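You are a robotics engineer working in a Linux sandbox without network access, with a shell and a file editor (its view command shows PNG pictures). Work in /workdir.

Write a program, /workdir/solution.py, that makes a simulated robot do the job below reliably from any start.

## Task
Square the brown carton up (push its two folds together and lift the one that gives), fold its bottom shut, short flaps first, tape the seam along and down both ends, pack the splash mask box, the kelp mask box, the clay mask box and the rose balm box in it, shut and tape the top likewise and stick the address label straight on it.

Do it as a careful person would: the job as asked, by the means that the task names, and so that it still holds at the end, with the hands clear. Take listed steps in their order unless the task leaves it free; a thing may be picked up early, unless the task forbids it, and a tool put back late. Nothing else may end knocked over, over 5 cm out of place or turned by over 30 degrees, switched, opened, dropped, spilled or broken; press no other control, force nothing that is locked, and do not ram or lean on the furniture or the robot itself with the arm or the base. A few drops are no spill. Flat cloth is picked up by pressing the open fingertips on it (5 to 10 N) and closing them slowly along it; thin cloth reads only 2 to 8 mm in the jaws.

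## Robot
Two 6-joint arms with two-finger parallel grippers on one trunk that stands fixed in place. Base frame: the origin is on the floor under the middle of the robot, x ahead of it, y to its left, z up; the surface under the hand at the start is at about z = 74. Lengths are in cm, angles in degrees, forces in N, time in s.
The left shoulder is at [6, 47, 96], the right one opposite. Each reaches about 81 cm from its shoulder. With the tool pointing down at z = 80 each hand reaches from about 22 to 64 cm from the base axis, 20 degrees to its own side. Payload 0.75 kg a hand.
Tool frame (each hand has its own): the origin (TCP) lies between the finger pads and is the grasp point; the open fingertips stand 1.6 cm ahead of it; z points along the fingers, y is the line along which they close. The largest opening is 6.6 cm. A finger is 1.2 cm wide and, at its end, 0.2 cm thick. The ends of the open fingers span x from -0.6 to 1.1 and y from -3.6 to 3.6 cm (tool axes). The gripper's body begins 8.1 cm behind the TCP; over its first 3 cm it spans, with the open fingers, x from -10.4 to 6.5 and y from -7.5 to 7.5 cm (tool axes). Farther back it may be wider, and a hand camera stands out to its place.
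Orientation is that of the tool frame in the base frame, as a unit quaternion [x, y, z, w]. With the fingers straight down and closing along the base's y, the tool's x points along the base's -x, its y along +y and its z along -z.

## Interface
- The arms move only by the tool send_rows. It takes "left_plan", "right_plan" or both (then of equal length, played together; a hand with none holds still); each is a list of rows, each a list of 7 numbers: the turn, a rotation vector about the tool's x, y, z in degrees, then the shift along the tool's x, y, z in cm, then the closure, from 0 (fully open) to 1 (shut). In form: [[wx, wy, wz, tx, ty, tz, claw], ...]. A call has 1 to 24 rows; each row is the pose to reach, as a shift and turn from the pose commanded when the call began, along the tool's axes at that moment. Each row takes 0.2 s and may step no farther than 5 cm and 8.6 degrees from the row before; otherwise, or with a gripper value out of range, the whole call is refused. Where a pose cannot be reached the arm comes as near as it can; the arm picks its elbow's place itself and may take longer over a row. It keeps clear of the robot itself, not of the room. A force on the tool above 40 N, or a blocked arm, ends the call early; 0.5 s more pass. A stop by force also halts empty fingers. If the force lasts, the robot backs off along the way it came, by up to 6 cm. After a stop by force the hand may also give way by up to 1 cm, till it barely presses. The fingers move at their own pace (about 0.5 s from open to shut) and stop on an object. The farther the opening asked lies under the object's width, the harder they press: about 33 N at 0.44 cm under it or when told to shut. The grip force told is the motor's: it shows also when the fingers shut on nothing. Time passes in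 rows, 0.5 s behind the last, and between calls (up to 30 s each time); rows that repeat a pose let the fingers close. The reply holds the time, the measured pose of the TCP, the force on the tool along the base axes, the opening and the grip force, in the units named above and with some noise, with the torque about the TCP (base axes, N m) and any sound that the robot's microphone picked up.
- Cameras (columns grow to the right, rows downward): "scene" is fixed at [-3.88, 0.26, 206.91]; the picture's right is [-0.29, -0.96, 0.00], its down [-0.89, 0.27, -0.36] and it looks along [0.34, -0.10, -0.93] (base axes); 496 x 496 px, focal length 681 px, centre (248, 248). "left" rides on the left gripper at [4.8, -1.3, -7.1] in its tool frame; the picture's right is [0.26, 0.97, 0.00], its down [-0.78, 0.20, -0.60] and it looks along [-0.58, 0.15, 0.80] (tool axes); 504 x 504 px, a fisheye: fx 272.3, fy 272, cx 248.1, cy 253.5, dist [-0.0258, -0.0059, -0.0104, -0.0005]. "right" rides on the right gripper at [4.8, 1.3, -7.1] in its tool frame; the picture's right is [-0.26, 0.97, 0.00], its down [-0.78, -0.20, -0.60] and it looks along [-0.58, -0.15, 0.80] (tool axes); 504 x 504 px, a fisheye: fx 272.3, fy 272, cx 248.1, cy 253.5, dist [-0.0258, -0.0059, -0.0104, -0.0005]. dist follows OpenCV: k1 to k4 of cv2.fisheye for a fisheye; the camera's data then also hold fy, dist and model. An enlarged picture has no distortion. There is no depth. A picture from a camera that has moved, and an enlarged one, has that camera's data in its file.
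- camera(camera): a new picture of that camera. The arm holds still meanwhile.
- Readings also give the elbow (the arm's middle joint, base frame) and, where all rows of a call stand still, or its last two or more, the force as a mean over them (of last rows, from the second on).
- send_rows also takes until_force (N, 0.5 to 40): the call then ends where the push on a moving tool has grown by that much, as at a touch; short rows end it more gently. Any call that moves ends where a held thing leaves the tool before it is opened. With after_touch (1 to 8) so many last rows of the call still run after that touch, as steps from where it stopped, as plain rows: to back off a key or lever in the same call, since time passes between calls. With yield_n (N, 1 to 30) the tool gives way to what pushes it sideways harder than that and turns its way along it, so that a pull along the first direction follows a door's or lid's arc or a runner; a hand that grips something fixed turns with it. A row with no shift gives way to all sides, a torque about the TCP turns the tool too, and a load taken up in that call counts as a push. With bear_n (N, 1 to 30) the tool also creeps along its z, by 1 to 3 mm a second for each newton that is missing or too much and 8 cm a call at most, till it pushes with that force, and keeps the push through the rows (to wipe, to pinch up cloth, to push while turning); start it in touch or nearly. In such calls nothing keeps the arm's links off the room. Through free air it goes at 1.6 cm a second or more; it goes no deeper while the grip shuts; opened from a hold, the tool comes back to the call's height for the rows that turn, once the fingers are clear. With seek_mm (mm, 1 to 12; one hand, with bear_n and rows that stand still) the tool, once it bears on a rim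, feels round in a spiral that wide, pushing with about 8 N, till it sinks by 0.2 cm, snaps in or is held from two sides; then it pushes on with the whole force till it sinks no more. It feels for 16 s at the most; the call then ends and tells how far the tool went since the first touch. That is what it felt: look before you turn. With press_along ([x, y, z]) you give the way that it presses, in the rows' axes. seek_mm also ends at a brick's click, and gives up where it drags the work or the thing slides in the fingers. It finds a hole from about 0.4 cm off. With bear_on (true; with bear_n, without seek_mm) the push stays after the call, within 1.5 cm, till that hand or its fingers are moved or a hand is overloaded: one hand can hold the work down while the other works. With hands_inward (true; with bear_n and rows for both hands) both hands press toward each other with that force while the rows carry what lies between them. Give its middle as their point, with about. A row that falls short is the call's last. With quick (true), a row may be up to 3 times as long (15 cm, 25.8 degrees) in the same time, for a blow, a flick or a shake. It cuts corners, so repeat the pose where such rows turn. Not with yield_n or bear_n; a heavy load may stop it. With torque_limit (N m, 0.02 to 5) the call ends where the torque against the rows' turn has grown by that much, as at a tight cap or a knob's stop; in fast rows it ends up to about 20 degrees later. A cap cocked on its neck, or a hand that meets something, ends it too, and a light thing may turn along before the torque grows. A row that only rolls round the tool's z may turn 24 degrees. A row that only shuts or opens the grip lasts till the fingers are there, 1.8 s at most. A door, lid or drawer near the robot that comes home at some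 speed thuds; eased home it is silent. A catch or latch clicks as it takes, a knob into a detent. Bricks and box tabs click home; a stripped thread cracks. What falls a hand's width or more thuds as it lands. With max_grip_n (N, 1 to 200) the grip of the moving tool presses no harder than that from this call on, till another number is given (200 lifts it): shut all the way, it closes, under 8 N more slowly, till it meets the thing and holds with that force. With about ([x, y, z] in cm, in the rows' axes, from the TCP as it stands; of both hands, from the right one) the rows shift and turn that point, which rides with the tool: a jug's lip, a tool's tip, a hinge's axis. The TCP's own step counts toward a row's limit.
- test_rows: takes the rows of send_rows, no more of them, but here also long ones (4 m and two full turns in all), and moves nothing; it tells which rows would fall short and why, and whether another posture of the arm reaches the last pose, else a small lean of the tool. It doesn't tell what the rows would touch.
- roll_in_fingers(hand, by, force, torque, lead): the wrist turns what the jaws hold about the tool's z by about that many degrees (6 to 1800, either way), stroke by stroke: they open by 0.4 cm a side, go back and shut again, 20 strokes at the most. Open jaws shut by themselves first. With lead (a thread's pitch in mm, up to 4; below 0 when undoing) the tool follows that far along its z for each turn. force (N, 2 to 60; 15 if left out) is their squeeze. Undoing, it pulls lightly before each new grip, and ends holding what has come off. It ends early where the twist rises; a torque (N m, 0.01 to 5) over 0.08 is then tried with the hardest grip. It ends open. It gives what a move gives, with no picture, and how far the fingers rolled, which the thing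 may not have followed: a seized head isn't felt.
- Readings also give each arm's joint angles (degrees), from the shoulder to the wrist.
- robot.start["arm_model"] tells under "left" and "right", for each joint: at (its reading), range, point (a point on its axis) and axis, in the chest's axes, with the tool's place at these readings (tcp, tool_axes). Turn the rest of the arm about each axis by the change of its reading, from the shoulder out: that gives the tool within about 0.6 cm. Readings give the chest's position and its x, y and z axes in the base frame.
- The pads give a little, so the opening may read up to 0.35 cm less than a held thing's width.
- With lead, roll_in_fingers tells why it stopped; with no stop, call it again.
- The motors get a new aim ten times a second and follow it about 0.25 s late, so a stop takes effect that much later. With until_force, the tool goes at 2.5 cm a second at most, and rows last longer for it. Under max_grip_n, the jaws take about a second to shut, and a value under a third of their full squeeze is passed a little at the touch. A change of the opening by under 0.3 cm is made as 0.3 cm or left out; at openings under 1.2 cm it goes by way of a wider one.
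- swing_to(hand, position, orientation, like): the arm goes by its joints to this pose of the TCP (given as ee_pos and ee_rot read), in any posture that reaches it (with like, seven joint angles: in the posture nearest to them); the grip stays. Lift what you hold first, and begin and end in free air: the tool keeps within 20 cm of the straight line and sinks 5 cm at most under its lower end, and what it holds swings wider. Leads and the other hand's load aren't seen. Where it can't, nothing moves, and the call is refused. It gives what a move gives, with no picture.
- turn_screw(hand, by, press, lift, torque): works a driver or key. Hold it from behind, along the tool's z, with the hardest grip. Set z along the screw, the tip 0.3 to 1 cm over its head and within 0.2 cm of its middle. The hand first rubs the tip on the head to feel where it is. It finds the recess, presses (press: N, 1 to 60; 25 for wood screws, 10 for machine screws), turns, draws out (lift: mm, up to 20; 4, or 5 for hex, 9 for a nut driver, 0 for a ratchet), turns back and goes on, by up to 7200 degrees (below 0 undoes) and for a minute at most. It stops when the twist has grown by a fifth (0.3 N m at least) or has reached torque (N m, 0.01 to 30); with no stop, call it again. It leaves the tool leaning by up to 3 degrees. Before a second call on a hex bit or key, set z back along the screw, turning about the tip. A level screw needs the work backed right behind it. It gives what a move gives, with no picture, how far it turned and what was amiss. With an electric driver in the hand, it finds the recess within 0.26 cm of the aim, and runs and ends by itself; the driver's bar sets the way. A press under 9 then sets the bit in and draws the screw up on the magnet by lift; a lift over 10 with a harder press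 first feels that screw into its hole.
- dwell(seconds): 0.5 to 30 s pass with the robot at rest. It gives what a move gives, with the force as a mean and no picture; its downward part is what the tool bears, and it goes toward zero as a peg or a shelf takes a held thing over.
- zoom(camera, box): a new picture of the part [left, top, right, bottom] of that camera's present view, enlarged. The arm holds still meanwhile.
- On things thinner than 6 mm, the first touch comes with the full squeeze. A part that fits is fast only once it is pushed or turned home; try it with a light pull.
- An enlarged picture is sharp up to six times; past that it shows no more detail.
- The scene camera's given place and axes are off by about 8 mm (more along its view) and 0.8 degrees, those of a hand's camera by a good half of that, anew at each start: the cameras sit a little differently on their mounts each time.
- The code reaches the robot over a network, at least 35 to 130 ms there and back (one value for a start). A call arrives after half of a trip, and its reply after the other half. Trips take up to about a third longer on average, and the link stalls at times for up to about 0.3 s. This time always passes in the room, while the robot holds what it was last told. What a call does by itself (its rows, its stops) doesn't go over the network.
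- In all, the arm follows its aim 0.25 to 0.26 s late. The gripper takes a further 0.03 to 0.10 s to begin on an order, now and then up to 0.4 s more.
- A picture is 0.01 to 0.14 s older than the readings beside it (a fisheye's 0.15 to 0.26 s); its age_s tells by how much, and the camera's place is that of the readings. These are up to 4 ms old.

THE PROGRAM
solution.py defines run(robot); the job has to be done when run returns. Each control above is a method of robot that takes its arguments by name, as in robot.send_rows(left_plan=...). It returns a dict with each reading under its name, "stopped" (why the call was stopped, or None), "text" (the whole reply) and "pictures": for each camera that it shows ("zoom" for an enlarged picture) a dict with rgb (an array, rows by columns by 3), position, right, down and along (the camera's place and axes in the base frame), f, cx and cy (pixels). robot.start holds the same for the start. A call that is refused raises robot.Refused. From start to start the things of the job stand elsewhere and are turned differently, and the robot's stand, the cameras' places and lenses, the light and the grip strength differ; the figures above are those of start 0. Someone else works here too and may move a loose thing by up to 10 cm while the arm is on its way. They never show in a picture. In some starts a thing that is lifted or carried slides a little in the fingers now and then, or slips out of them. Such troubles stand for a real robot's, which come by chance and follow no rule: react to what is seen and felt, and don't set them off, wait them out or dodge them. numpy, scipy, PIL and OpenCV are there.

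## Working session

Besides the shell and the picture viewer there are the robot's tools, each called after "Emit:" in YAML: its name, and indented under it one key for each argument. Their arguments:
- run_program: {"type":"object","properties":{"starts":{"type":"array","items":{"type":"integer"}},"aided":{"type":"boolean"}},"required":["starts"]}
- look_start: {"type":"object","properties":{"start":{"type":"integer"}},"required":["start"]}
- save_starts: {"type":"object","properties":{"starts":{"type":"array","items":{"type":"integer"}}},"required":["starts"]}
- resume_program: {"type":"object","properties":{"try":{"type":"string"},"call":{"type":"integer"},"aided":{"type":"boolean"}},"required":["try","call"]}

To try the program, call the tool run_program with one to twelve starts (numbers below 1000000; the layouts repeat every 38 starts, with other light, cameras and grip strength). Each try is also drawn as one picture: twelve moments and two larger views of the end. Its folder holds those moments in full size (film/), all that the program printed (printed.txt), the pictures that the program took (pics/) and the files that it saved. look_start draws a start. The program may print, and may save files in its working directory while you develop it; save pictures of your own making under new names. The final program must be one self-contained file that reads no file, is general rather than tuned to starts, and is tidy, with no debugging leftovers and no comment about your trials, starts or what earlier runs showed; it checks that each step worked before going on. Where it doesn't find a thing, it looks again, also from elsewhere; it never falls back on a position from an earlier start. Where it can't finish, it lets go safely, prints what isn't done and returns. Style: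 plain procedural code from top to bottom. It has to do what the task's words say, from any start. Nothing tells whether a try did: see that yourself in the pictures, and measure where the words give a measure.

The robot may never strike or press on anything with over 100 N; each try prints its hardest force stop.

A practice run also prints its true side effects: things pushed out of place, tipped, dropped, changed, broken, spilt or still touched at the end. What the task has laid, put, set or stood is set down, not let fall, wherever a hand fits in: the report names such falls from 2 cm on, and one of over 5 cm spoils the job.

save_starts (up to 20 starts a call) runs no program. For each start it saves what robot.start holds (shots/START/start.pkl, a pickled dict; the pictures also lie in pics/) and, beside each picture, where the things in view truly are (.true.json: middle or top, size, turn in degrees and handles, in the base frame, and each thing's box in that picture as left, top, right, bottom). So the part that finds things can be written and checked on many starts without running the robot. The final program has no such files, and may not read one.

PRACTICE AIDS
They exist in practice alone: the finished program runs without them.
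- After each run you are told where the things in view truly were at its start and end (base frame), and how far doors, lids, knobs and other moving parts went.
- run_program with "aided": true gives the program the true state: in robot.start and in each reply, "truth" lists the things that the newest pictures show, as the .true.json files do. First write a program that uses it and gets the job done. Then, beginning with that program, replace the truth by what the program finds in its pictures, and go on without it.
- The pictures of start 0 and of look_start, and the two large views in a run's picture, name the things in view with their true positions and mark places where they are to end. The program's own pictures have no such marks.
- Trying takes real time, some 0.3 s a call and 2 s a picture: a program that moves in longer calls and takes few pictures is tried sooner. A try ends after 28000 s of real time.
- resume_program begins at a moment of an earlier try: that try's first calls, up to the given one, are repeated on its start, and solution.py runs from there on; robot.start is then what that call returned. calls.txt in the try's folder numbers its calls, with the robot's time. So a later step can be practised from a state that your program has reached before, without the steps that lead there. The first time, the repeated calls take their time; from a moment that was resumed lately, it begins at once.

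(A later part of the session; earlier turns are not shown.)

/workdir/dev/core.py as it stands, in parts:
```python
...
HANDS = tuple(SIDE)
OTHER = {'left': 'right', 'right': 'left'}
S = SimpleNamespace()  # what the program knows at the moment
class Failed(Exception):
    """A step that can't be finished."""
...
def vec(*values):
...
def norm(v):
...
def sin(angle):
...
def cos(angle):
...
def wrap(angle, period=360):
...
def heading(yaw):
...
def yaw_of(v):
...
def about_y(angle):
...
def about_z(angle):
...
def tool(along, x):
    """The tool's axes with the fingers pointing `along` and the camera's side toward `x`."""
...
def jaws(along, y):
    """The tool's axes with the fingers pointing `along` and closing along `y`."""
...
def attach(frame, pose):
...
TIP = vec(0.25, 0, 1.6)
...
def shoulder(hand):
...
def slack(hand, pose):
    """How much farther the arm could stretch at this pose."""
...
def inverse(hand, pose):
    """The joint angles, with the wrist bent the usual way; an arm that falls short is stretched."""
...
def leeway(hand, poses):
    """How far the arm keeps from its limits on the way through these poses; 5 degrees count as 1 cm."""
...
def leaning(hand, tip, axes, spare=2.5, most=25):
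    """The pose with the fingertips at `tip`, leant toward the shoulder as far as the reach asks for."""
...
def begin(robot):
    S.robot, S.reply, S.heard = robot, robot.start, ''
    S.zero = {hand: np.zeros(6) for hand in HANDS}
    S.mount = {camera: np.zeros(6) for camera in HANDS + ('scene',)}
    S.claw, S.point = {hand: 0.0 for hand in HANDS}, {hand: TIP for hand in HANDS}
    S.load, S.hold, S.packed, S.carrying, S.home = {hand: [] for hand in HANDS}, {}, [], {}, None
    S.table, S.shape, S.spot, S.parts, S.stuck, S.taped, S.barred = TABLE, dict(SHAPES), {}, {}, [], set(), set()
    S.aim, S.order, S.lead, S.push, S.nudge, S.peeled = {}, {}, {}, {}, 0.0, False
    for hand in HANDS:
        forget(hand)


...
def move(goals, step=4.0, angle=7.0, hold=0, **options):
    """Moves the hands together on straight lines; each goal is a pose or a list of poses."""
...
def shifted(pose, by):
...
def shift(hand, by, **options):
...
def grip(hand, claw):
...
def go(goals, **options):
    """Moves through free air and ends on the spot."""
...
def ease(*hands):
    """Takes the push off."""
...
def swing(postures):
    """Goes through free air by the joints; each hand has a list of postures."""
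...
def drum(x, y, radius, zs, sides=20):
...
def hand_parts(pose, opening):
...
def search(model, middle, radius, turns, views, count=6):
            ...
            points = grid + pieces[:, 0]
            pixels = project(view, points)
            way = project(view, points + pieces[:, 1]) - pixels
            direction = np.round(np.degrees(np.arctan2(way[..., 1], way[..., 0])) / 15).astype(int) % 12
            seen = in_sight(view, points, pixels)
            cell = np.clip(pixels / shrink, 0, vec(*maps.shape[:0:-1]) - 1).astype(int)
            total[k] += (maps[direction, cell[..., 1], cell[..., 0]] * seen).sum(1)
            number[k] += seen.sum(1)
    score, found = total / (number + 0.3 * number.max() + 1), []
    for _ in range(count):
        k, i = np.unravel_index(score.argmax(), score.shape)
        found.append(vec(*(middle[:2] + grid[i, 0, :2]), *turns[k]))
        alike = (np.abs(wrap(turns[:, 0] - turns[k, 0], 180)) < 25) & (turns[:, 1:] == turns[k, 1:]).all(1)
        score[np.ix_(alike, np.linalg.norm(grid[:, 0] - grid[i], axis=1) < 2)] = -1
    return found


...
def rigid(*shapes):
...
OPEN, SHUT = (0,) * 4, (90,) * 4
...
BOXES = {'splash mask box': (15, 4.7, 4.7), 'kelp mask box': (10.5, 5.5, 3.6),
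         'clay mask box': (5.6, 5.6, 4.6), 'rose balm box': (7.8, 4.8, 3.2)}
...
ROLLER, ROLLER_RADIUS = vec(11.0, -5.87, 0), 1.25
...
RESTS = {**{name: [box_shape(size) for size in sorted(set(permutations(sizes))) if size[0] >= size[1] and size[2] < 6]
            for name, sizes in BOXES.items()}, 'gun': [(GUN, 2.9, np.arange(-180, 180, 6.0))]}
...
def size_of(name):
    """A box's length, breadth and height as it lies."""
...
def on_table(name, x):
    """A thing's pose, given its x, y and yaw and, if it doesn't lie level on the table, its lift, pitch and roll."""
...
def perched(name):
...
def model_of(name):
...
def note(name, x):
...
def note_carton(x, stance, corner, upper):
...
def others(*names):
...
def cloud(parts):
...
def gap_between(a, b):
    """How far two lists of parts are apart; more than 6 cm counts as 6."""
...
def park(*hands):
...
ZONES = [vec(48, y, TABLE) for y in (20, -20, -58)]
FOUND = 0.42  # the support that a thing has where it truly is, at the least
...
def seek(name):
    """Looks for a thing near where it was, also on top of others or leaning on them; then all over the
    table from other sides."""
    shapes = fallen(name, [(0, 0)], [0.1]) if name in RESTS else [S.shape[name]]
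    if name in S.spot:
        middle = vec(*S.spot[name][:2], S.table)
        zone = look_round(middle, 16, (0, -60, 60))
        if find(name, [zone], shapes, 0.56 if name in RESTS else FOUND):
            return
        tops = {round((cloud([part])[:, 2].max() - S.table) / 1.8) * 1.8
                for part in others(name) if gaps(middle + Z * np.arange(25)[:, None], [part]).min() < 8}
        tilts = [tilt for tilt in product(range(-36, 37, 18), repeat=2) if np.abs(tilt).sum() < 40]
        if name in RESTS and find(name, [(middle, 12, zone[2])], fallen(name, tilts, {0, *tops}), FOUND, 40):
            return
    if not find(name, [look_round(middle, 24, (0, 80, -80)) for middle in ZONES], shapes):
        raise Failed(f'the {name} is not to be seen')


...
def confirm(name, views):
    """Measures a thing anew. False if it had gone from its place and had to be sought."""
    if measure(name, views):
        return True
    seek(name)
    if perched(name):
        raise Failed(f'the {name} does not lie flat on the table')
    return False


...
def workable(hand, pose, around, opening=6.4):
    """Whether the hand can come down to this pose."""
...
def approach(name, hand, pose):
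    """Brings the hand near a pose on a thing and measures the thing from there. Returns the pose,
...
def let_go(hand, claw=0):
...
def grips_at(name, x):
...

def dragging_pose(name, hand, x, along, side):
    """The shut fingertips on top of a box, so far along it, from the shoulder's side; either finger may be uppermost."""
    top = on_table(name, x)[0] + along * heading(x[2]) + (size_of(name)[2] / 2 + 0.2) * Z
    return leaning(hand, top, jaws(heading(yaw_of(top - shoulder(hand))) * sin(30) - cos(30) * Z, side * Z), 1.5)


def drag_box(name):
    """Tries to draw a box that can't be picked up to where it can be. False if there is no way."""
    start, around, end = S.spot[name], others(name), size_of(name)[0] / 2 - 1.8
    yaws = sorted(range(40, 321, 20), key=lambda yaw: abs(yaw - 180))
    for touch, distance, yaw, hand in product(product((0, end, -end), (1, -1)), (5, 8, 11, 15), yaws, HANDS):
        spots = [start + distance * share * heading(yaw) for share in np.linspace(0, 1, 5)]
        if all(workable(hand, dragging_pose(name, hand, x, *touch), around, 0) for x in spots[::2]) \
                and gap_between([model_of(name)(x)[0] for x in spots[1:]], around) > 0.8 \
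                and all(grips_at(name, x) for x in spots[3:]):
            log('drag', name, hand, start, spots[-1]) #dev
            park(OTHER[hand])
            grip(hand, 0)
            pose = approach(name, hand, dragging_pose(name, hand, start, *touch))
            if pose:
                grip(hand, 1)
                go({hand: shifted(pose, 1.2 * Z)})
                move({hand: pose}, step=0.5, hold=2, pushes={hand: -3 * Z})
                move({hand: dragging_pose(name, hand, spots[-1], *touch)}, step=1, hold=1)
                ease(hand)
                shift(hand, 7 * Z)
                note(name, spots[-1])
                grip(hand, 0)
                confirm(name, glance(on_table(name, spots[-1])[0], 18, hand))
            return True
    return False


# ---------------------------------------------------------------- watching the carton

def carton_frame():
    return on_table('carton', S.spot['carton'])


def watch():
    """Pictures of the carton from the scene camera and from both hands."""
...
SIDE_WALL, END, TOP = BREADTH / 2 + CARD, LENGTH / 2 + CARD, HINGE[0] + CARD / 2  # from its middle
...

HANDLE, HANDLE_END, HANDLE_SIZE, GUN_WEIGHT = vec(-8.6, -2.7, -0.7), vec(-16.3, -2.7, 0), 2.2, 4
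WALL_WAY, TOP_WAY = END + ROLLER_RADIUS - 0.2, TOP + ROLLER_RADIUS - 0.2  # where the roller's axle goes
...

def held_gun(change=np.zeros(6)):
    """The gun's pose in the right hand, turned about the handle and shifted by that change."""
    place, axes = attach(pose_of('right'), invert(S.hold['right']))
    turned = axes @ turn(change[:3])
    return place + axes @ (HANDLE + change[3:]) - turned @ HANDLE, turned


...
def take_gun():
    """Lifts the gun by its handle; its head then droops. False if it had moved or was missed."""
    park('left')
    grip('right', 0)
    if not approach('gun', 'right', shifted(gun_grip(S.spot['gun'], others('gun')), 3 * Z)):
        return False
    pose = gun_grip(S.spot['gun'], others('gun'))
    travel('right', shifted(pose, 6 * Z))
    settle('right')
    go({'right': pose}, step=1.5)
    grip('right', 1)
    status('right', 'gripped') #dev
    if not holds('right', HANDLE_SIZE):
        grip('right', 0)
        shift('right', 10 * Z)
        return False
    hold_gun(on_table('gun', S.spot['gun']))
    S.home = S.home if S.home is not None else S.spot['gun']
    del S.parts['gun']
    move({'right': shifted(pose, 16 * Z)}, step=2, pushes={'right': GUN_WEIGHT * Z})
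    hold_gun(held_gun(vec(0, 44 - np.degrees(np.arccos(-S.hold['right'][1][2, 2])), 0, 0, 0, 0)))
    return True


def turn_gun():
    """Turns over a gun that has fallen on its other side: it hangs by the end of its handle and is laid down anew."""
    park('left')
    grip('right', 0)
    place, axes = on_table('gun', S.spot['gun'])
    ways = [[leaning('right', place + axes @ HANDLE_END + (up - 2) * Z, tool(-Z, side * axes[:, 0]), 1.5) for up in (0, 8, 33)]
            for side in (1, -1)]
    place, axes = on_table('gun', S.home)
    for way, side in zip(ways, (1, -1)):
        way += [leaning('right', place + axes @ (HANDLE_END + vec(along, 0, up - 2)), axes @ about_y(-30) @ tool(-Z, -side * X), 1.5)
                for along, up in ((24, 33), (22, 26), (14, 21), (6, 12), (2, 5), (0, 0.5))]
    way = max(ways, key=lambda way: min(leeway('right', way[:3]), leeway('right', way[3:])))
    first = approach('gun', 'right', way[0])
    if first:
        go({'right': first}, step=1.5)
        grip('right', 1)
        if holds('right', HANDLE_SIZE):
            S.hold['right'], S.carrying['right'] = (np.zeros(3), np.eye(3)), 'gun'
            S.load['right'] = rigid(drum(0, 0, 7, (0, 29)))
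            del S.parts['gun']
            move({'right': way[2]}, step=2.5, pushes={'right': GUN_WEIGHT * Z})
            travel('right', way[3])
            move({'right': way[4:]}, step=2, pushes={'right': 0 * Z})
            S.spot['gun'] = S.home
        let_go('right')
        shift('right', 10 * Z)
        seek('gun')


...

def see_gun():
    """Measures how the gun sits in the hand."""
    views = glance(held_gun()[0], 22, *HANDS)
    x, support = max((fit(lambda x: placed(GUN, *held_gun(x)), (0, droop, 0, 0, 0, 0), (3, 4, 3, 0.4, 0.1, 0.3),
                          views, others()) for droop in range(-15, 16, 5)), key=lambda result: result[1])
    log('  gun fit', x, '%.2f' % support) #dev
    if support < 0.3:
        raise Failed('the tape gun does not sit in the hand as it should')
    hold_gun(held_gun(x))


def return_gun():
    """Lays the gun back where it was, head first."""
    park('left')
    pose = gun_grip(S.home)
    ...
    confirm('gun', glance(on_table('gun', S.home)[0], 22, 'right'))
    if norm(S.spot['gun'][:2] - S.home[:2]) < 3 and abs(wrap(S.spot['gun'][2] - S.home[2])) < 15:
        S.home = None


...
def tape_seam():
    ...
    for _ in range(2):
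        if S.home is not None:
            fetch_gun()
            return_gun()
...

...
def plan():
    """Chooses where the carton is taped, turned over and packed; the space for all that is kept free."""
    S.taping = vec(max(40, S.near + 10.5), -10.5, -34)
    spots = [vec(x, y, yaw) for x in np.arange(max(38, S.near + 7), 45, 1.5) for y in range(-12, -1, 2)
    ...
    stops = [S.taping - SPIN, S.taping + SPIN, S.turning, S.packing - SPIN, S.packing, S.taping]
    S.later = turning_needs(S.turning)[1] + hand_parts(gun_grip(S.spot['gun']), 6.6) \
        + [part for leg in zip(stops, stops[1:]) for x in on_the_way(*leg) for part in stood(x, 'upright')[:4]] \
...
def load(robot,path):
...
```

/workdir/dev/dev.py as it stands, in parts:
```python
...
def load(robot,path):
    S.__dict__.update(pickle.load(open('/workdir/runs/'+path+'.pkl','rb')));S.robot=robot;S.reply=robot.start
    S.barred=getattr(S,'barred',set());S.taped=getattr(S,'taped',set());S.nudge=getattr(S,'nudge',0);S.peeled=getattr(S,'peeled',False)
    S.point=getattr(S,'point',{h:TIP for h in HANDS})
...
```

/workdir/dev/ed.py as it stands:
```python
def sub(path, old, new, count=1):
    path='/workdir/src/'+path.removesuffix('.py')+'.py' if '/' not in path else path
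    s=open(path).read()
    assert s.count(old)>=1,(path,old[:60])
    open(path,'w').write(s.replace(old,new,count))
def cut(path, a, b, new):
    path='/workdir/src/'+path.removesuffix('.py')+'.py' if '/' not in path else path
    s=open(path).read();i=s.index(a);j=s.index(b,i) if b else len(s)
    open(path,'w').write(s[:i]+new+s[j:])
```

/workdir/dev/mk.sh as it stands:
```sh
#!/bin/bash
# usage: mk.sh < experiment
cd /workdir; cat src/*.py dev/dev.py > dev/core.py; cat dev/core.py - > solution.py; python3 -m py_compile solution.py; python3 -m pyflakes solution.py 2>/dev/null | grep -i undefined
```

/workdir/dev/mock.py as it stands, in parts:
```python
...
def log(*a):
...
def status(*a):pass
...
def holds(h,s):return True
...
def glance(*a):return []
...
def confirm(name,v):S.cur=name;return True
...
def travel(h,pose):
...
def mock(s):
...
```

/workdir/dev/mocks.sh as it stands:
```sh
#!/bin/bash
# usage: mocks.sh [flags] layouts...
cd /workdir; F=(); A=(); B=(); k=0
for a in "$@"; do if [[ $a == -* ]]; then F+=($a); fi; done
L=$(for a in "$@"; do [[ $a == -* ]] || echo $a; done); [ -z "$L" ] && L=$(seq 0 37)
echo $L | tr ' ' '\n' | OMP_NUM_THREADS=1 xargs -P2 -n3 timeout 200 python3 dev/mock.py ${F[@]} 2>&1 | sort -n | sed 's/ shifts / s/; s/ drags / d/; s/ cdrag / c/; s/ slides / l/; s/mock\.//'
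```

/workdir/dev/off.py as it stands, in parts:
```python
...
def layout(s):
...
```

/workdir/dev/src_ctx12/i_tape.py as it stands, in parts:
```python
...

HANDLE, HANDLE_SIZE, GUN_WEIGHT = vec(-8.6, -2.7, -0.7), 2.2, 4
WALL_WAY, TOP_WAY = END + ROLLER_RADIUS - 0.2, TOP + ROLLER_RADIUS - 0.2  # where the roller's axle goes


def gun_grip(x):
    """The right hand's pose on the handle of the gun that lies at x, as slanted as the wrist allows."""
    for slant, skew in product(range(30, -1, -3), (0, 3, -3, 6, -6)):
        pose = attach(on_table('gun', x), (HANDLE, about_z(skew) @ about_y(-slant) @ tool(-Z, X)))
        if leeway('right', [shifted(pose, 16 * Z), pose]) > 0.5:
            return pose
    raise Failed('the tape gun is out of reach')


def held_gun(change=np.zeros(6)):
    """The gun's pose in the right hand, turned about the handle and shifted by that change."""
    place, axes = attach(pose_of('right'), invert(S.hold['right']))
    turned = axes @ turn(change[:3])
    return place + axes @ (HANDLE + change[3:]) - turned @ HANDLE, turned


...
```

```bash
cd /workdir; grep -n "S\.home\|gun_grip" src/*.py dev/mock.py | grep -v "^src/i_tape"; cat > /tmp/e.py <<'E'
exec(open('dev/ed.py').read())
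cut('i_tape','HANDLE, HANDLE_END','def held_gun','''HANDLE, HANDLE_SIZE, GUN_WEIGHT = vec(-8.6, -2.7, -0.7), 2.2, 4
WALL_WAY, TOP_WAY = END + ROLLER_RADIUS - 0.2, TOP + ROLLER_RADIUS - 0.2  # where the roller's axle goes


def gun_grip(x, around=()):
    """The right hand's working grip on the gun that lies flat at x, as slanted as the wrist allows, or None."""
    for slant, skew in product(range(30, -1, -3), (0, 3, -3, 6, -6)) if len(x) == 3 else ():
        pose = attach(on_table('gun', x), (HANDLE, about_z(skew) @ about_y(-slant) @ tool(-Z, X)))
        if leeway('right', [shifted(pose, 16 * Z), pose]) > 0.5 and gap_between(hand_parts(pose, 6.6), around) > 0:
            return pose
    return None


def at_home():
    off = S.spot['gun'][:3] - S.home
    return not perched('gun') and norm(off[:2]) < 3 and abs(wrap(off[2])) < 15


''')
sub('i_tape','''    pose = gun_grip(S.spot['gun'], others('gun'))
    travel(''','''    pose = gun_grip(S.spot['gun'], others('gun'))
    if not pose:
        return False
    travel(''')
sub('i_tape',"""    S.home = S.home if S.home is not None else S.spot['gun']
""","""    S.home, S.borrowed = S.home if S.borrowed or at_home() else S.spot['gun'], True
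""")
cut('i_tape','def turn_gun','def see_gun','''def handle_pose(x, along, slant, side, by=0 * Z):
    """The right hand, either way round, so far along the handle of the gun that lies at x on either face."""
    place, axes = on_table('gun', x)
    level = axes * vec(1, *[np.sign(axes[2, 2])] * 2)
    return leaning('right', place + axes @ vec(along, HANDLE[1], 0) - 2 * Z + by,
                   level @ about_y(-slant) @ tool(-Z, side * X), 1.2, 15 + int(by[2]))


def laying_way(along, side):
    """The way from where the gun hangs by its handle, round its nose, down to where it lies at home."""
    arc = [(ROLLER[0] + 1 - along) * ((1 - cos(a)) * heading(S.home[2]) + sin(a) * Z) + 5 * Z * (a == 70)
           for a in (70, 65, 45, 25, 10, 0)]
    return max(([handle_pose(S.home, along, slant, side, by) for by in arc] for slant in (30, 20, 10, 0)),
               key=lambda way: min(0.8, leeway('right', way)))


def hanging_grip():
    """Where to take the handle of a gun that lies askew, which way round, and the way to lift it."""
    x, around = S.spot['gun'], others('gun')
    inward = heading(yaw_of(shoulder('right') - vec(*x[:2], 0)))
    for along, slant, side, nearer in product((-16, -12.5, -9), (0, 15, -15, 30, -30, 42, -42), (1, -1), (0, 7, 14)):
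        way = [handle_pose(x, along, slant, side, share * ((17 - along) * Z + nearer * inward)) for share in (0, 0.3, 1)]
        if workable('right', way[0], around + S.parts['gun'][:1]) and leeway('right', way) > 0.5:
            return along, side, way
    raise Failed('the tape gun is out of reach')


def right_gun():
    """Brings a gun that lies askew home: it hangs by its handle and is laid down nose first. Held by
    the handle's end, it is turned over on the way if it had fallen on its other face."""
    park('left')
    grip('right', 0)
    along, side, way = hanging_grip()
    flipped = on_table('gun', S.spot['gun'])[1][2, 2] < 0 and along == -16
    log('right_gun', S.spot['gun'], along, side, flipped) #dev
    pose = approach('gun', 'right', way[0])
    if not pose:
        return
    go({'right': pose}, step=1.5)
    grip('right', 1)
    status('right', 'gripped') #dev
    if holds('right', HANDLE_SIZE):
        S.hold['right'], S.carrying['right'], S.borrowed = (0 * Z, np.eye(3)), 'gun', True
        S.load['right'] = rigid(drum(0, 0, 7, (0, ROLLER[0] - along)))
        del S.parts['gun']
        move({'right': way[1:]}, step=2, pushes={'right': GUN_WEIGHT * Z})
        travel('right', laying_way(along, side)[0])
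        way = laying_way(along, -side if flipped else side)
        swing({'right': [inverse('right', way[0])]})
        log('hangs', S.robot.camera(camera='scene')['t']) #dev
        move({'right': way[1:]}, step=1.5, hold=1, pushes={'right': 0 * Z})
        S.spot['gun'] = S.home
    let_go('right')
    shift('right', 10 * Z, step=2.5)
    seek('gun')


def fetch_gun():
    for _ in range(6):
        if not gun_grip(S.spot['gun'], others('gun')):
            right_gun()
        elif take_gun():
            return
    raise Failed('the fingers miss the tape gun')


''')
sub('i_tape',"""    if norm(S.spot['gun'][:2] - S.home[:2]) < 3 and abs(wrap(S.spot['gun'][2] - S.home[2])) < 15:
        S.home = None
""","""    S.borrowed = not at_home()
""")
sub('i_tape',"if S.home is not None:\n            fetch_gun()","if S.borrowed:\n            fetch_gun()")
sub('a_motion',"S.load, S.hold, S.packed, S.carrying, S.home = {hand: [] for hand in HANDS}, {}, [], {}, None","S.load, S.hold, S.packed, S.carrying, S.borrowed = {hand: [] for hand in HANDS}, {}, [], {}, False")
sub('l_plan',"""    S.taping = vec(max(40""","""    S.home = S.spot['gun']
    if not gun_grip(S.home):
        raise Failed('the tape gun is out of reach')
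    S.taping = vec(max(40""")
sub('l_plan',"hand_parts(gun_grip(S.spot['gun']), 6.6)","hand_parts(gun_grip(S.home), 6.6)")
sub('c_fit',"""turns[k, 0], 180)) < 25)""","""turns[k, 0], period)) < 25)""")
sub('c_fit',"""    score, found = total / (number + 0.3 * number.max() + 1), []
""","""    score, found = total / (number + 0.3 * number.max() + 1), []
    period = 360 if np.ptp(turns[:, 0]) > 180 else 180
""")
sub('d_things',"0.56 if name in RESTS else FOUND):","0.56 if name in RESTS else FOUND, 16 if name == 'gun' else 6):")
sub('d_things',"for middle in ZONES], shapes):","for middle in ZONES], shapes, FOUND, 16 if name == 'gun' else 6):")
E
python3 /tmp/e.py; dev/mk.sh </dev/null; cat > /tmp/g.py <<'E'
exec(open('/workdir/dev/off.py').read())
rng=np.random.default_rng(0)
L=pickle.load(open('/workdir/dev/layouts.pkl','rb'))
bad=0;n=0;from collections import Counter;C=Counter()
for s in range(38):
    layout(s);S.home=S.spot['gun'];S.point={h:TIP for h in HANDS}
    for b in BOXES: del S.parts[b]
    note_carton(vec(max(40,S.near+10.5),-10.5,-34),'upright',90,SHUT)
    lw=[min(leeway('right',laying_way(a,sd)) for a in (-16,-9)) for sd in (1,-1)]
    if min(lw)<.7: print(s,S.home,lw)
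    for k in range(8):
        x=vec(rng.uniform(45,72),rng.uniform(-60,-15),rng.uniform(-180,180),0,0,180*(k%2));note('gun',x)
        if gap_between(S.parts['gun'],others('gun'))<0: continue
        n+=1
        if gun_grip(S.spot['gun'],others('gun')): C['direct']+=1;continue
        try: C[hanging_grip()[0]]+=1
        except Failed: bad+=1;print('  x',x[:3].round())
print(n,bad,C)
E
python3 /tmp/g.py
```

```text
src/a_motion.py:238:    S.load, S.hold, S.packed, S.carrying, S.home = {hand: [] for hand in HANDS}, {}, [], {}, None
src/l_plan.py:72:    S.later = turning_needs(S.turning)[1] + hand_parts(gun_grip(S.spot['gun']), 6.6) \
dev/mock.py:88:    S.robot=SimpleNamespace(Refused=ZeroDivisionError);S.reply={'t':0};S.heard='';S.claw={h:0 for h in HANDS};S.point={h:TIP for h in HANDS};S.carrying={};S.home=None;S.cur=None;S.taped=set();S.barred=set();S.nudge=0;S.peeled=FalseTraceback (most recent call last):
  File "/tmp/g.py", line 9, in <module>
    lw=[min(leeway('right',laying_way(a,sd)) for a in (-16,-9)) for sd in (1,-1)]
        ~~~^^^^^^^^^^^^^^^^^^^^^^^^^^^^^^^^^^^^^^^^^^^^^^^^^^^^
  File "/tmp/g.py", line 9, in <genexpr>
    lw=[min(leeway('right',laying_way(a,sd)) for a in (-16,-9)) for sd in (1,-1)]
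                           ~~~~~~~~~~^^^^^^
TypeError: laying_way() takes 1 positional argument but 2 were given
```

```bash
cd /workdir; sed -i 's/laying_way/homing_way/g' src/i_tape.py /tmp/g.py; sed -i 's/S.home=None/S.borrowed=False/' dev/mock.py; echo 'cat src/*.py | grep -o "^def [a-z_0-9]*" | sort | uniq -d' >> dev/mk.sh; dev/mk.sh </dev/null; python3 /tmp/g.py
```

```text
  x [  62.  -48. -165.]
  x [  70.  -23. -179.]
  x [ 68. -58.  83.]
  x [ 62. -43. 179.]
  x [  64.  -42. -131.]
2 [ 46.2 -49.3   0. ] [np.float64(0.3459389364231299), np.float64(1.0607735554872655)]
  x [  67.  -50. -161.]
3 [ 48.11 -49.92   0.92] [np.float64(0.619595006944877), np.float64(1.5372521063843188)]
  x [ 71. -39.  93.]
  x [ 70. -55.  82.]
  x [  70.  -16. -175.]
  x [ 68. -16. 165.]
  x [ 67. -38. -96.]
  x [ 67. -18. -84.]
  x [ 65. -37. 154.]
  x [  69.  -50. -135.]
  x [  61.  -22. -128.]
  x [ 67. -41. 119.]
  x [ 70. -54. 131.]
  x [  72.  -46. -114.]
  x [ 71. -18.  89.]
  x [  68.  -49. -129.]
  x [  63.  -28. -120.]
  x [ 59. -56. 173.]
  x [ 71. -33. -65.]
  x [  50.  -30. -110.]
  x [ 61. -33. 166.]
  x [ 69. -39. 149.]
  x [  66.  -19. -134.]
  x [  62.  -38. -121.]
  x [ 67. -38. 176.]
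10 [ 63.04 -61.   -15.98] [np.float64(-0.9057611407537933), 1.203527243148777]
  x [  63.  -19. -157.]
  x [  56.  -21. -149.]
  x [ 64. -24. 108.]
  x [ 54. -24. -99.]
  x [  65.  -22. -130.]
  x [ 64. -23. 173.]
  x [ 68. -41. 173.]
  x [ 71. -37.  91.]
  x [ 70. -39. 131.]
  x [ 70. -29. 117.]
  x [  69.  -34. -166.]
13 [ 58.13 -42.28   8.95] [np.float64(0.3248895500379774), 1.242485205000321]
  x [  58.  -20. -149.]
  x [  66.  -35. -100.]
  x [ 69. -45. -94.]
15 [ 61.71 -48.91 -11.22] [np.float64(0.2865087382572426), 1.4090663059897253]
  x [ 61. -51. 171.]
  x [  59.  -41. -165.]
  x [  70.  -23. -116.]
  x [ 72. -48. 119.]
  x [ 72. -22. 100.]
  x [ 69. -32. -52.]
  x [  63.  -26. -140.]
  x [  70.  -43. -121.]
  x [  69.  -20. -163.]
  x [  61.  -51. -138.]
  x [  59.  -23. -102.]
  x [ 69. -18. -86.]
  x [ 71. -20. 166.]
  x [ 61. -37. 120.]
  x [ 63. -49. 156.]
  x [ 66. -32. -63.]
  x [ 64. -38. 180.]
  x [ 66. -23. -87.]
  x [  61.  -27. -127.]
  x [  69.  -52. -126.]
24 [ 51.97 -42.3    9.78] [np.float64(0.4522780902782301), np.float64(0.8866197757148839)]
  x [  66.  -34. -133.]
  x [ 58. -20. -15.]
25 [ 55.57 -49.87  -2.4 ] [np.float64(-0.19463174829655258), np.float64(1.5190681600572504)]
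  x [ 65. -55. -91.]
  x [ 67. -40. 136.]
  x [  61.  -24. -113.]
  x [  58.  -23. -118.]
  x [  68.  -20. -153.]
  x [ 71. -57. 101.]
  x [ 56. -17. -15.]
  x [  71.  -59. -156.]
  x [ 61. -24. -61.]
  x [ 68. -20.   4.]
  x [ 68. -31. -81.]
  x [ 65. -40. 174.]
  x [  57.  -22. -175.]
  x [ 60. -33. 129.]
  x [ 71. -28. 148.]
  x [  70.  -24. -136.]
  x [ 65. -35. 172.]
  x [  60.  -31. -108.]
  x [  68.  -45. -124.]
  x [ 72. -19. -76.]
  x [ 67. -56. 149.]
32 [ 56.82 -49.64  -8.71] [np.float64(-0.46273482811810707), np.float64(1.7065604161596517)]
33 [ 53.06 -41.41  10.27] [np.float64(0.34108198817571067), np.float64(1.119046998364206)]
  x [ 56. -21. -22.]
  x [ 70. -42. 115.]
  x [  69.  -50. -168.]
  x [ 66. -45. 128.]
  x [  62.  -38. -113.]
  x [ 68. -26. -92.]
  x [ 46. -30. -32.]
  x [  59.  -22. -115.]
  x [ 70. -35. 152.]
249 95 Counter({-16: 77, 'direct': 71, -12.5: 5, -9: 1})
```

```bash
cd /workdir; cat > /tmp/g2.py <<'E'
exec(open('/workdir/dev/off.py').read())
layout(0);S.home=S.spot['gun'];S.point={h:TIP for h in HANDS}
for b in BOXES: del S.parts[b]
note_carton(vec(max(40,S.near+10.5),-10.5,-34),'upright',90,SHUT)
print(S.parts.keys())
for x in ([62,-48,-165],[68,-58,83],[61,-27,-127],[56,-21,-22]):
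  x=vec(*x,0,0,0);note('gun',x);print(x)
  inward = heading(yaw_of(shoulder('right') - vec(*x[:2], 0)))
  for along,slant,side in product((-12.5,),(0,30,-15,-30),(1,-1)):
    way = [handle_pose(x, along, slant, side, share * ((17 - along) * Z + 14 * inward)) for share in (0, 0.3, 1)]
    p=way[0];hp=hand_parts(p,6.4)
    print(along,slant,side,'slack %.1f lee7 %.1f table %.1f roll %.1f oth %.1f lift %.1f'%(slack('right',p),leeway('right',[shifted(p,7*Z),p]),cloud(hp)[:,2].min()-74,gap_between(hp,S.parts['gun'][:1]),gap_between(hp,others('gun')),leeway('right',way)),inverse('right',p).round())
E
python3 /tmp/g2.py
```

```text
dict_keys(['feeder', 'carton', 'gun'])
[  62.  -48. -165.    0.    0.    0.]
-12.5 0 1 slack -1.6 lee7 -2.0 table 0.3 roll 2.0 oth 6.0 lift -1.6 [  4.  72.  26.  -0.  67. -11.]
-12.5 0 -1 slack -1.1 lee7 -1.5 table 0.3 roll 1.8 oth 6.0 lift -1.1 [  4.  72.  26.   0.  67. 169.]
-12.5 30 1 slack -12.6 lee7 -12.9 table 0.3 roll 5.3 oth 6.0 lift -12.6 [  6.  72.  26.  -5.  97. -10.]
-12.5 30 -1 slack -12.1 lee7 -12.4 table 0.3 roll 5.5 oth 6.0 lift -12.1 [  6.  72.  26.  -5.  97. 170.]
-12.5 -15 1 slack 1.5 lee7 0.5 table 0.2 roll 0.9 oth 6.0 lift 0.5 [  3.  67.  37.   4.  52. -13.]
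-12.5 -15 -1 slack 1.2 lee7 0.3 table 0.2 roll 0.4 oth 6.0 lift 0.3 [  3.  68.  34.   4.  56. 167.]
-12.5 -30 1 slack 3.3 lee7 1.6 table 0.2 roll -0.1 oth 6.0 lift 1.6 [  2.  62.  49.  10.  39. -19.]
-12.5 -30 -1 slack 3.8 lee7 1.8 table 0.2 roll -1.4 oth 6.0 lift 1.8 [  2.  61.  52.  11.  38. 160.]
[ 68. -58.  83.   0.   0.   0.]
-12.5 0 1 slack -1.4 lee7 -1.7 table -0.3 roll 2.3 oth 6.0 lift -1.4 [-21.  72.  26.   0.  67.  76.]
-12.5 0 -1 slack -1.2 lee7 -1.6 table -0.3 roll 3.1 oth 6.0 lift -1.2 [ -20.   72.   26.   -0.   67. -103.]
-12.5 30 1 slack -4.7 lee7 -4.8 table -0.5 roll 5.2 oth 6.0 lift -4.7 [-29.  73.  26.  29.  78.  66.]
-12.5 30 -1 slack -4.5 lee7 -4.7 table -0.5 roll 5.6 oth 6.0 lift -4.5 [ -29.   73.   26.   29.   78. -114.]
-12.5 -15 1 slack -0.3 lee7 -0.6 table -0.5 roll 0.9 oth 6.0 lift -0.5 [-16.  73.  26. -16.  64.  83.]
-12.5 -15 -1 slack -0.2 lee7 -0.5 table -0.5 roll 0.7 oth 6.0 lift -0.5 [-16.  73.  26. -16.  64. -96.]
-12.5 -30 1 slack 0.3 lee7 -0.9 table -0.6 roll -1.1 oth 6.0 lift -0.9 [-12.  74.  26. -32.  64.  91.]
-12.5 -30 -1 slack 0.3 lee7 -0.9 table -0.6 roll -2.3 oth 6.0 lift -0.9 [-12.  75.  26. -32.  64. -88.]
[  61.  -27. -127.    0.    0.    0.]
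-12.5 0 1 slack -2.2 lee7 -2.6 table 0.1 roll 2.1 oth 3.3 lift -2.2 [ 28.  72.  26.  -0.  67. -25.]
-12.5 0 -1 slack -1.7 lee7 -2.1 table 0.1 roll 1.9 oth 3.3 lift -1.7 [ 28.  72.  26.   0.  67. 155.]
-12.5 30 1 slack -12.4 lee7 -12.7 table 0.0 roll 5.4 oth 4.4 lift -12.4 [ 31.  72.  26. -12.  95. -23.]
-12.5 30 -1 slack -11.9 lee7 -12.2 table 0.0 roll 5.7 oth 4.4 lift -11.9 [ 31.  72.  26. -12.  95. 157.]
-12.5 -15 1 slack 1.5 lee7 0.5 table -0.1 roll 0.6 oth 3.6 lift 0.5 [ 26.  68.  37.   8.  50. -30.]
-12.5 -15 -1 slack 1.2 lee7 0.2 table 0.0 roll -0.0 oth 3.6 lift 0.2 [ 26.  69.  34.   8.  54. 150.]
-12.5 -30 1 slack 1.8 lee7 0.6 table 0.2 roll -0.1 oth 4.2 lift 0.6 [ 23.  67.  39.  19.  49. -39.]
-12.5 -30 -1 slack 2.2 lee7 0.8 table 0.2 roll -1.4 oth 4.2 lift 0.8 [ 23.  66.  42.  20.  47. 140.]
[ 56. -21. -22.   0.   0.   0.]
-12.5 0 1 slack 13.9 lee7 6.2 table 0.7 roll 4.2 oth -1.4 lift 6.2 [  37.   39.   90.    0.   51. -121.]
-12.5 0 -1 slack 13.6 lee7 6.1 table 0.7 roll 3.8 oth -1.4 lift 6.1 [37. 39. 90.  0. 51. 59.]
-12.5 30 1 slack 18.3 lee7 5.7 table 0.2 roll 5.7 oth -1.6 lift 5.7 [ 50.  37. 103. -47.  40. -71.]
-12.5 30 -1 slack 18.2 lee7 5.7 table 0.2 roll 5.8 oth -1.6 lift 5.7 [ 49.  37. 102. -47.  41. 108.]
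-12.5 -15 1 slack 10.8 lee7 5.1 table 0.4 roll 2.0 oth -1.7 lift 5.1 [  32.   45.   81.   13.   64. -133.]
-12.5 -15 -1 slack 10.5 lee7 4.9 table 0.4 roll 1.9 oth -1.7 lift 4.9 [31. 45. 80. 13. 65. 47.]
-12.5 -30 1 slack 7.5 lee7 3.4 table 0.2 roll -0.1 oth -1.7 lift 3.4 [  27.   53.   69.   23.   80. -139.]
-12.5 -30 -1 slack 7.2 lee7 3.3 table 0.2 roll -1.4 oth -1.7 lift 3.3 [27. 54. 68. 22. 80. 41.]
```

```bash
cd /workdir; grep -n "drag_box" src/*.py dev/mock.py; cat > /tmp/e.py <<'E'
exec(open('dev/ed.py').read())
cut('e_boxes','def dragging_pose',None,'''def dragging_pose(name, hand, x, along, side):
    """The shut fingertips on top of a thing, so far along it, from the shoulder's side; either finger may be uppermost."""
    top = on_table(name, x)[0] + along * heading(x[2]) + (S.shape[name][1] + 0.2) * Z
    return leaning(hand, top, jaws(heading(yaw_of(top - shoulder(hand))) * sin(30) - cos(30) * Z, side * Z), 1.5)


def drag(name, grips, weight=0):
    """Tries to draw a thing that can't be picked up to where there are grips on it. False if there is no way."""
    start, around = S.spot[name], others(name)
    ends = (size_of(name)[0] / 2 - 1.8) * vec(0, 1, -1) if name in BOXES else [0]
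    yaws = sorted(range(40, 321, 20), key=lambda yaw: abs(yaw - 180))
    for touch, distance, yaw, hand in product(product(ends, (1, -1)), (5, 8, 11, 15, 20), yaws, HANDS):
        spots = [np.r_[start[:3] + distance * share * heading(yaw), start[3:]] for share in np.linspace(0, 1, 5)]
        if all(workable(hand, dragging_pose(name, hand, x, *touch), around, 0) for x in spots[::2]) \\
                and gap_between([part for x in spots[1:] for part in model_of(name)(x)], around) > 0.8 \\
                and spots[-1][0] > S.near + 2 and all(grips(x) for x in spots[3:]):
            log('drag', name, hand, start, spots[-1]) #dev
            park(OTHER[hand])
            grip(hand, 0)
            pose = approach(name, hand, dragging_pose(name, hand, start, *touch))
            if pose:
                down = -(3 + 2.5 * weight) * Z
                grip(hand, 1)
                go({hand: shifted(pose, 1.2 * Z)})
                move({hand: pose}, step=0.5, hold=2, pushes={hand: down})
                move({hand: dragging_pose(name, hand, spots[-1], *touch)}, step=1, hold=1,
                     pushes={hand: down + 1.5 * weight * heading(yaw)})
                status(hand, 'dragged') #dev
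                ease(hand)
                shift(hand, 7 * Z)
                note(name, spots[-1])
                grip(hand, 0)
                confirm(name, glance(on_table(name, spots[-1])[0], 18, hand))
            return True
    return False


def drag_box(name):
    return drag(name, lambda x: grips_at(name, x))
''')
cut('i_tape','def handle_pose','def fetch_gun','''def end_grip(x, slant, side, by=0 * Z):
    """The right hand, either way round, on the handle's end of the gun that lies at x on either face."""
    place, axes = on_table('gun', x)
    level = axes * vec(1, *[np.sign(axes[2, 2])] * 2)
    return leaning('right', place + axes @ HANDLE_END - 1.6 * Z + by, level @ about_y(-slant) @ tool(-Z, side * X),
                   2, 12 + int(by[2]))


def hanging_way(x):
    """Which way round to take the handle's end of the gun that lies at x, and how to lift it, or None."""
    inward = heading(yaw_of(shoulder('right') - vec(*x[:2], 0)))
    for slant, side, nearer in product((15, 0, 30, -15, -30), (1, -1), (0, 8)):
        way = [end_grip(x, slant, side, share * (33 * Z + nearer * inward)) for share in (0, 0.3, 1)]
        if workable('right', way[0], others('gun'), 5) and leeway('right', way) > 0.5:
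            return side, way
    return None


def homing_way(side):
    """The way from where the gun hangs by its handle's end, round its nose, down to where it lies at home."""
    arc = [28 * ((1 - cos(a)) * heading(S.home[2]) + sin(a) * Z) + 5 * Z * (a == 70) for a in (70, 65, 45, 25, 10, 0)]
    return max(([end_grip(S.home, slant, side, by) for by in arc] for slant in (30, 20, 10, 0)),
               key=lambda way: min(0.8, leeway('right', way)))


def right_gun(side, way):
    """Brings a gun that lies askew home: it hangs by its handle's end, is turned round if it had
    fallen on its other face, and is laid down nose first."""
    flipped = on_table('gun', S.spot['gun'])[1][2, 2] < 0
    log('right_gun', S.spot['gun'], side, flipped) #dev
    park('left')
    grip('right', 0.25)
    pose = approach('gun', 'right', way[0])
    if not pose:
        return
    go({'right': pose}, step=1.5)
    grip('right', 1)
    status('right', 'gripped') #dev
    if holds('right', HANDLE_SIZE):
        S.hold['right'], S.carrying['right'], S.borrowed = (0 * Z, np.eye(3)), 'gun', True
        S.load['right'] = rigid(drum(0, 0, 7, (0, 28)))
        del S.parts['gun']
        move({'right': way[1:]}, step=2, pushes={'right': GUN_WEIGHT * Z})
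        travel('right', homing_way(side)[0])
        way = homing_way(-side if flipped else side)
        swing({'right': [inverse('right', way[0])]})
        log('hangs', S.robot.camera(camera='scene')['t']) #dev
        move({'right': way[1:]}, step=1.5, hold=1, pushes={'right': 0 * Z})
        S.spot['gun'] = S.home
    let_go('right', 0.25)
    shift('right', 10 * Z, step=2.5)
    seek('gun')


''')
cut('i_tape','def fetch_gun','def see_gun','''def fetch_gun():
    for _ in range(7):
        if gun_grip(S.spot['gun'], others('gun')):
            if take_gun():
                return
        elif hanging_way(S.spot['gun']):
            right_gun(*hanging_way(S.spot['gun']))
        elif not drag('gun', hanging_way, GUN_WEIGHT):
            break
    raise Failed('the tape gun cannot be taken up')


''')
sub('i_tape','HANDLE, HANDLE_SIZE, GUN_WEIGHT = vec(-8.6, -2.7, -0.7), 2.2, 4','HANDLE, HANDLE_END, HANDLE_SIZE, GUN_WEIGHT = vec(-8.6, -2.7, -0.7), vec(-16, -2.7, 0), 2.2, 4')
sub('d_things',"""    if perched(name):
        raise Failed(f'the {name} does not lie flat""","""    if name in BOXES and perched(name):
        raise Failed(f'the {name} does not lie flat""")
E
python3 /tmp/e.py; dev/mk.sh </dev/null; cat > /tmp/g.py <<'E'
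exec(open('/workdir/dev/off.py').read())
rng=np.random.default_rng(0)
log=lambda *a:None
class Done(Exception): pass
def park(*a): raise Done
bad=0;n=0;from collections import Counter;C=Counter()
for s in range(38):
    layout(s);S.home=S.spot['gun'];S.point={h:TIP for h in HANDS}
    for b in BOXES: del S.parts[b]
    note_carton(vec(max(40,S.near+10.5),-10.5,-34),'upright',90,SHUT)
    lw=[leeway('right',homing_way(sd)) for sd in (1,-1)]
    if min(lw)<.3: print(s,S.home,vec(*lw))
    for k in range(4):
        x=vec(rng.uniform(45,72),rng.uniform(-60,-10),rng.uniform(-180,180),0,0,180*(k%2));note('gun',x)
        if gap_between(S.parts['gun'],others('gun'))<0: continue
        n+=1;x=S.spot['gun']
        if gun_grip(x,others('gun')): C['direct']+=1
        elif hanging_way(x): C['hang']+=1
        else:
            t=time.time()
            try: drag('gun',hanging_way);bad+=1;print('  x',x[:3].round(),'%.0f s'%(time.time()-t))
            except Done: C['drag']+=1
print(n,bad,C)
E
python3 /tmp/g.py
```

```text
src/e_boxes.py:133:def drag_box(name):
src/j_pack.py:107:        elif not (shift_box(name, S.open_carton, packable) or hand_over(name) or drag_box(name)):
src/l_plan.py:98:                or any(drag_box(name) for name in astray if not grips_at(name, S.spot[name])):
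dev/mock.py:31:            skip=['carton']*(not any(k in st for k in('pick','set_down','drag_box','take_gun','return_gun')))+S.packed+['feeder']*('peel_label' in st and S.reply['t']<S.__dict__.get('tl',1e9))
dev/mock.py:32:            skip+=[S.cur]*any(k in st for k in('pick','set_down','drag_box'))+['gun']*any(k in st for k in('take_gun','return_gun'))
  x [  70.  -19. -179.] 2 s
  x [ 58. -16. 156.] 0 s
  x [ 55. -31. -64.] 0 s
  x [  67.  -48. -161.] 3 s
  x [  70.  -12. -175.] 1 s
  x [ 68. -11. 165.] 1 s
  x [ 65. -34. 154.] 3 s
10 [ 63.04 -61.   -15.98] [-0.9  2. ]
  x [  61.  -18. -128.] 2 s
  x [ 70. -54. 131.] 3 s
  x [  72.  -44. -114.] 3 s
15 [ 61.71 -48.91 -11.22] [0.29 2.31]
  x [  50.  -26. -110.] 0 s
  x [ 69. -36. 149.] 3 s
  x [  66.  -14. -134.] 2 s
  x [  65.  -17. -130.] 2 s
  x [ 68. -39. 173.] 3 s
25 [ 55.57 -49.87  -2.4 ] [-0.2   1.67]
  x [  69.  -31. -166.] 3 s
  x [  58.  -15. -149.] 0 s
  x [ 48. -37. -38.] 0 s
32 [ 56.82 -49.64  -8.71] [-0.46  1.85]
  x [  70.  -19. -116.] 2 s
122 19 Counter({'hang': 48, 'direct': 28, 'drag': 27})
```

```bash
cd /workdir; cat > /tmp/e.py <<'E'
exec(open('dev/ed.py').read())
sub('e_boxes','(5, 8, 11, 15, 20), yaws','(5, 8, 11, 15, 20, 26), yaws')
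sub('i_tape','''    inward = heading(yaw_of(shoulder('right') - vec(*x[:2], 0)))
    for slant, side, nearer in product((15, 0, 30, -15, -30), (1, -1), (0, 8)):''','''    inward, face = heading(yaw_of(shoulder('right') - vec(*x[:2], 0))), np.sign(on_table('gun', x)[1][2, 2])
    for side, slant, nearer in product((-face, face), (15, 0, 30, -15, -30), (0, 8)):''')
sub('/workdir/dev/mock.py',"'drag_box','take_gun'","'drag','take_gun'")
sub('/workdir/dev/mock.py',"('pick','set_down','drag_box'))+","('pick','set_down','drag'))+")
E
python3 /tmp/e.py; sed -i 's/S.barred=getattr/S.borrowed=getattr(S,"borrowed",False);S.barred=getattr/' dev/dev.py; dev/mk.sh </dev/null; dev/mocks.sh 5 10 19 22 2>&1 | tail | cut -c1-200
```

```text
5 OK s5 d0 c2 l3 cpu 24 
10 OK s4 d1 c1 l4 cpu 14 
19 OK s2 d1 c2 l3 cpu 26 
22 OK s4 d0 c2 l4 cpu 20 
```

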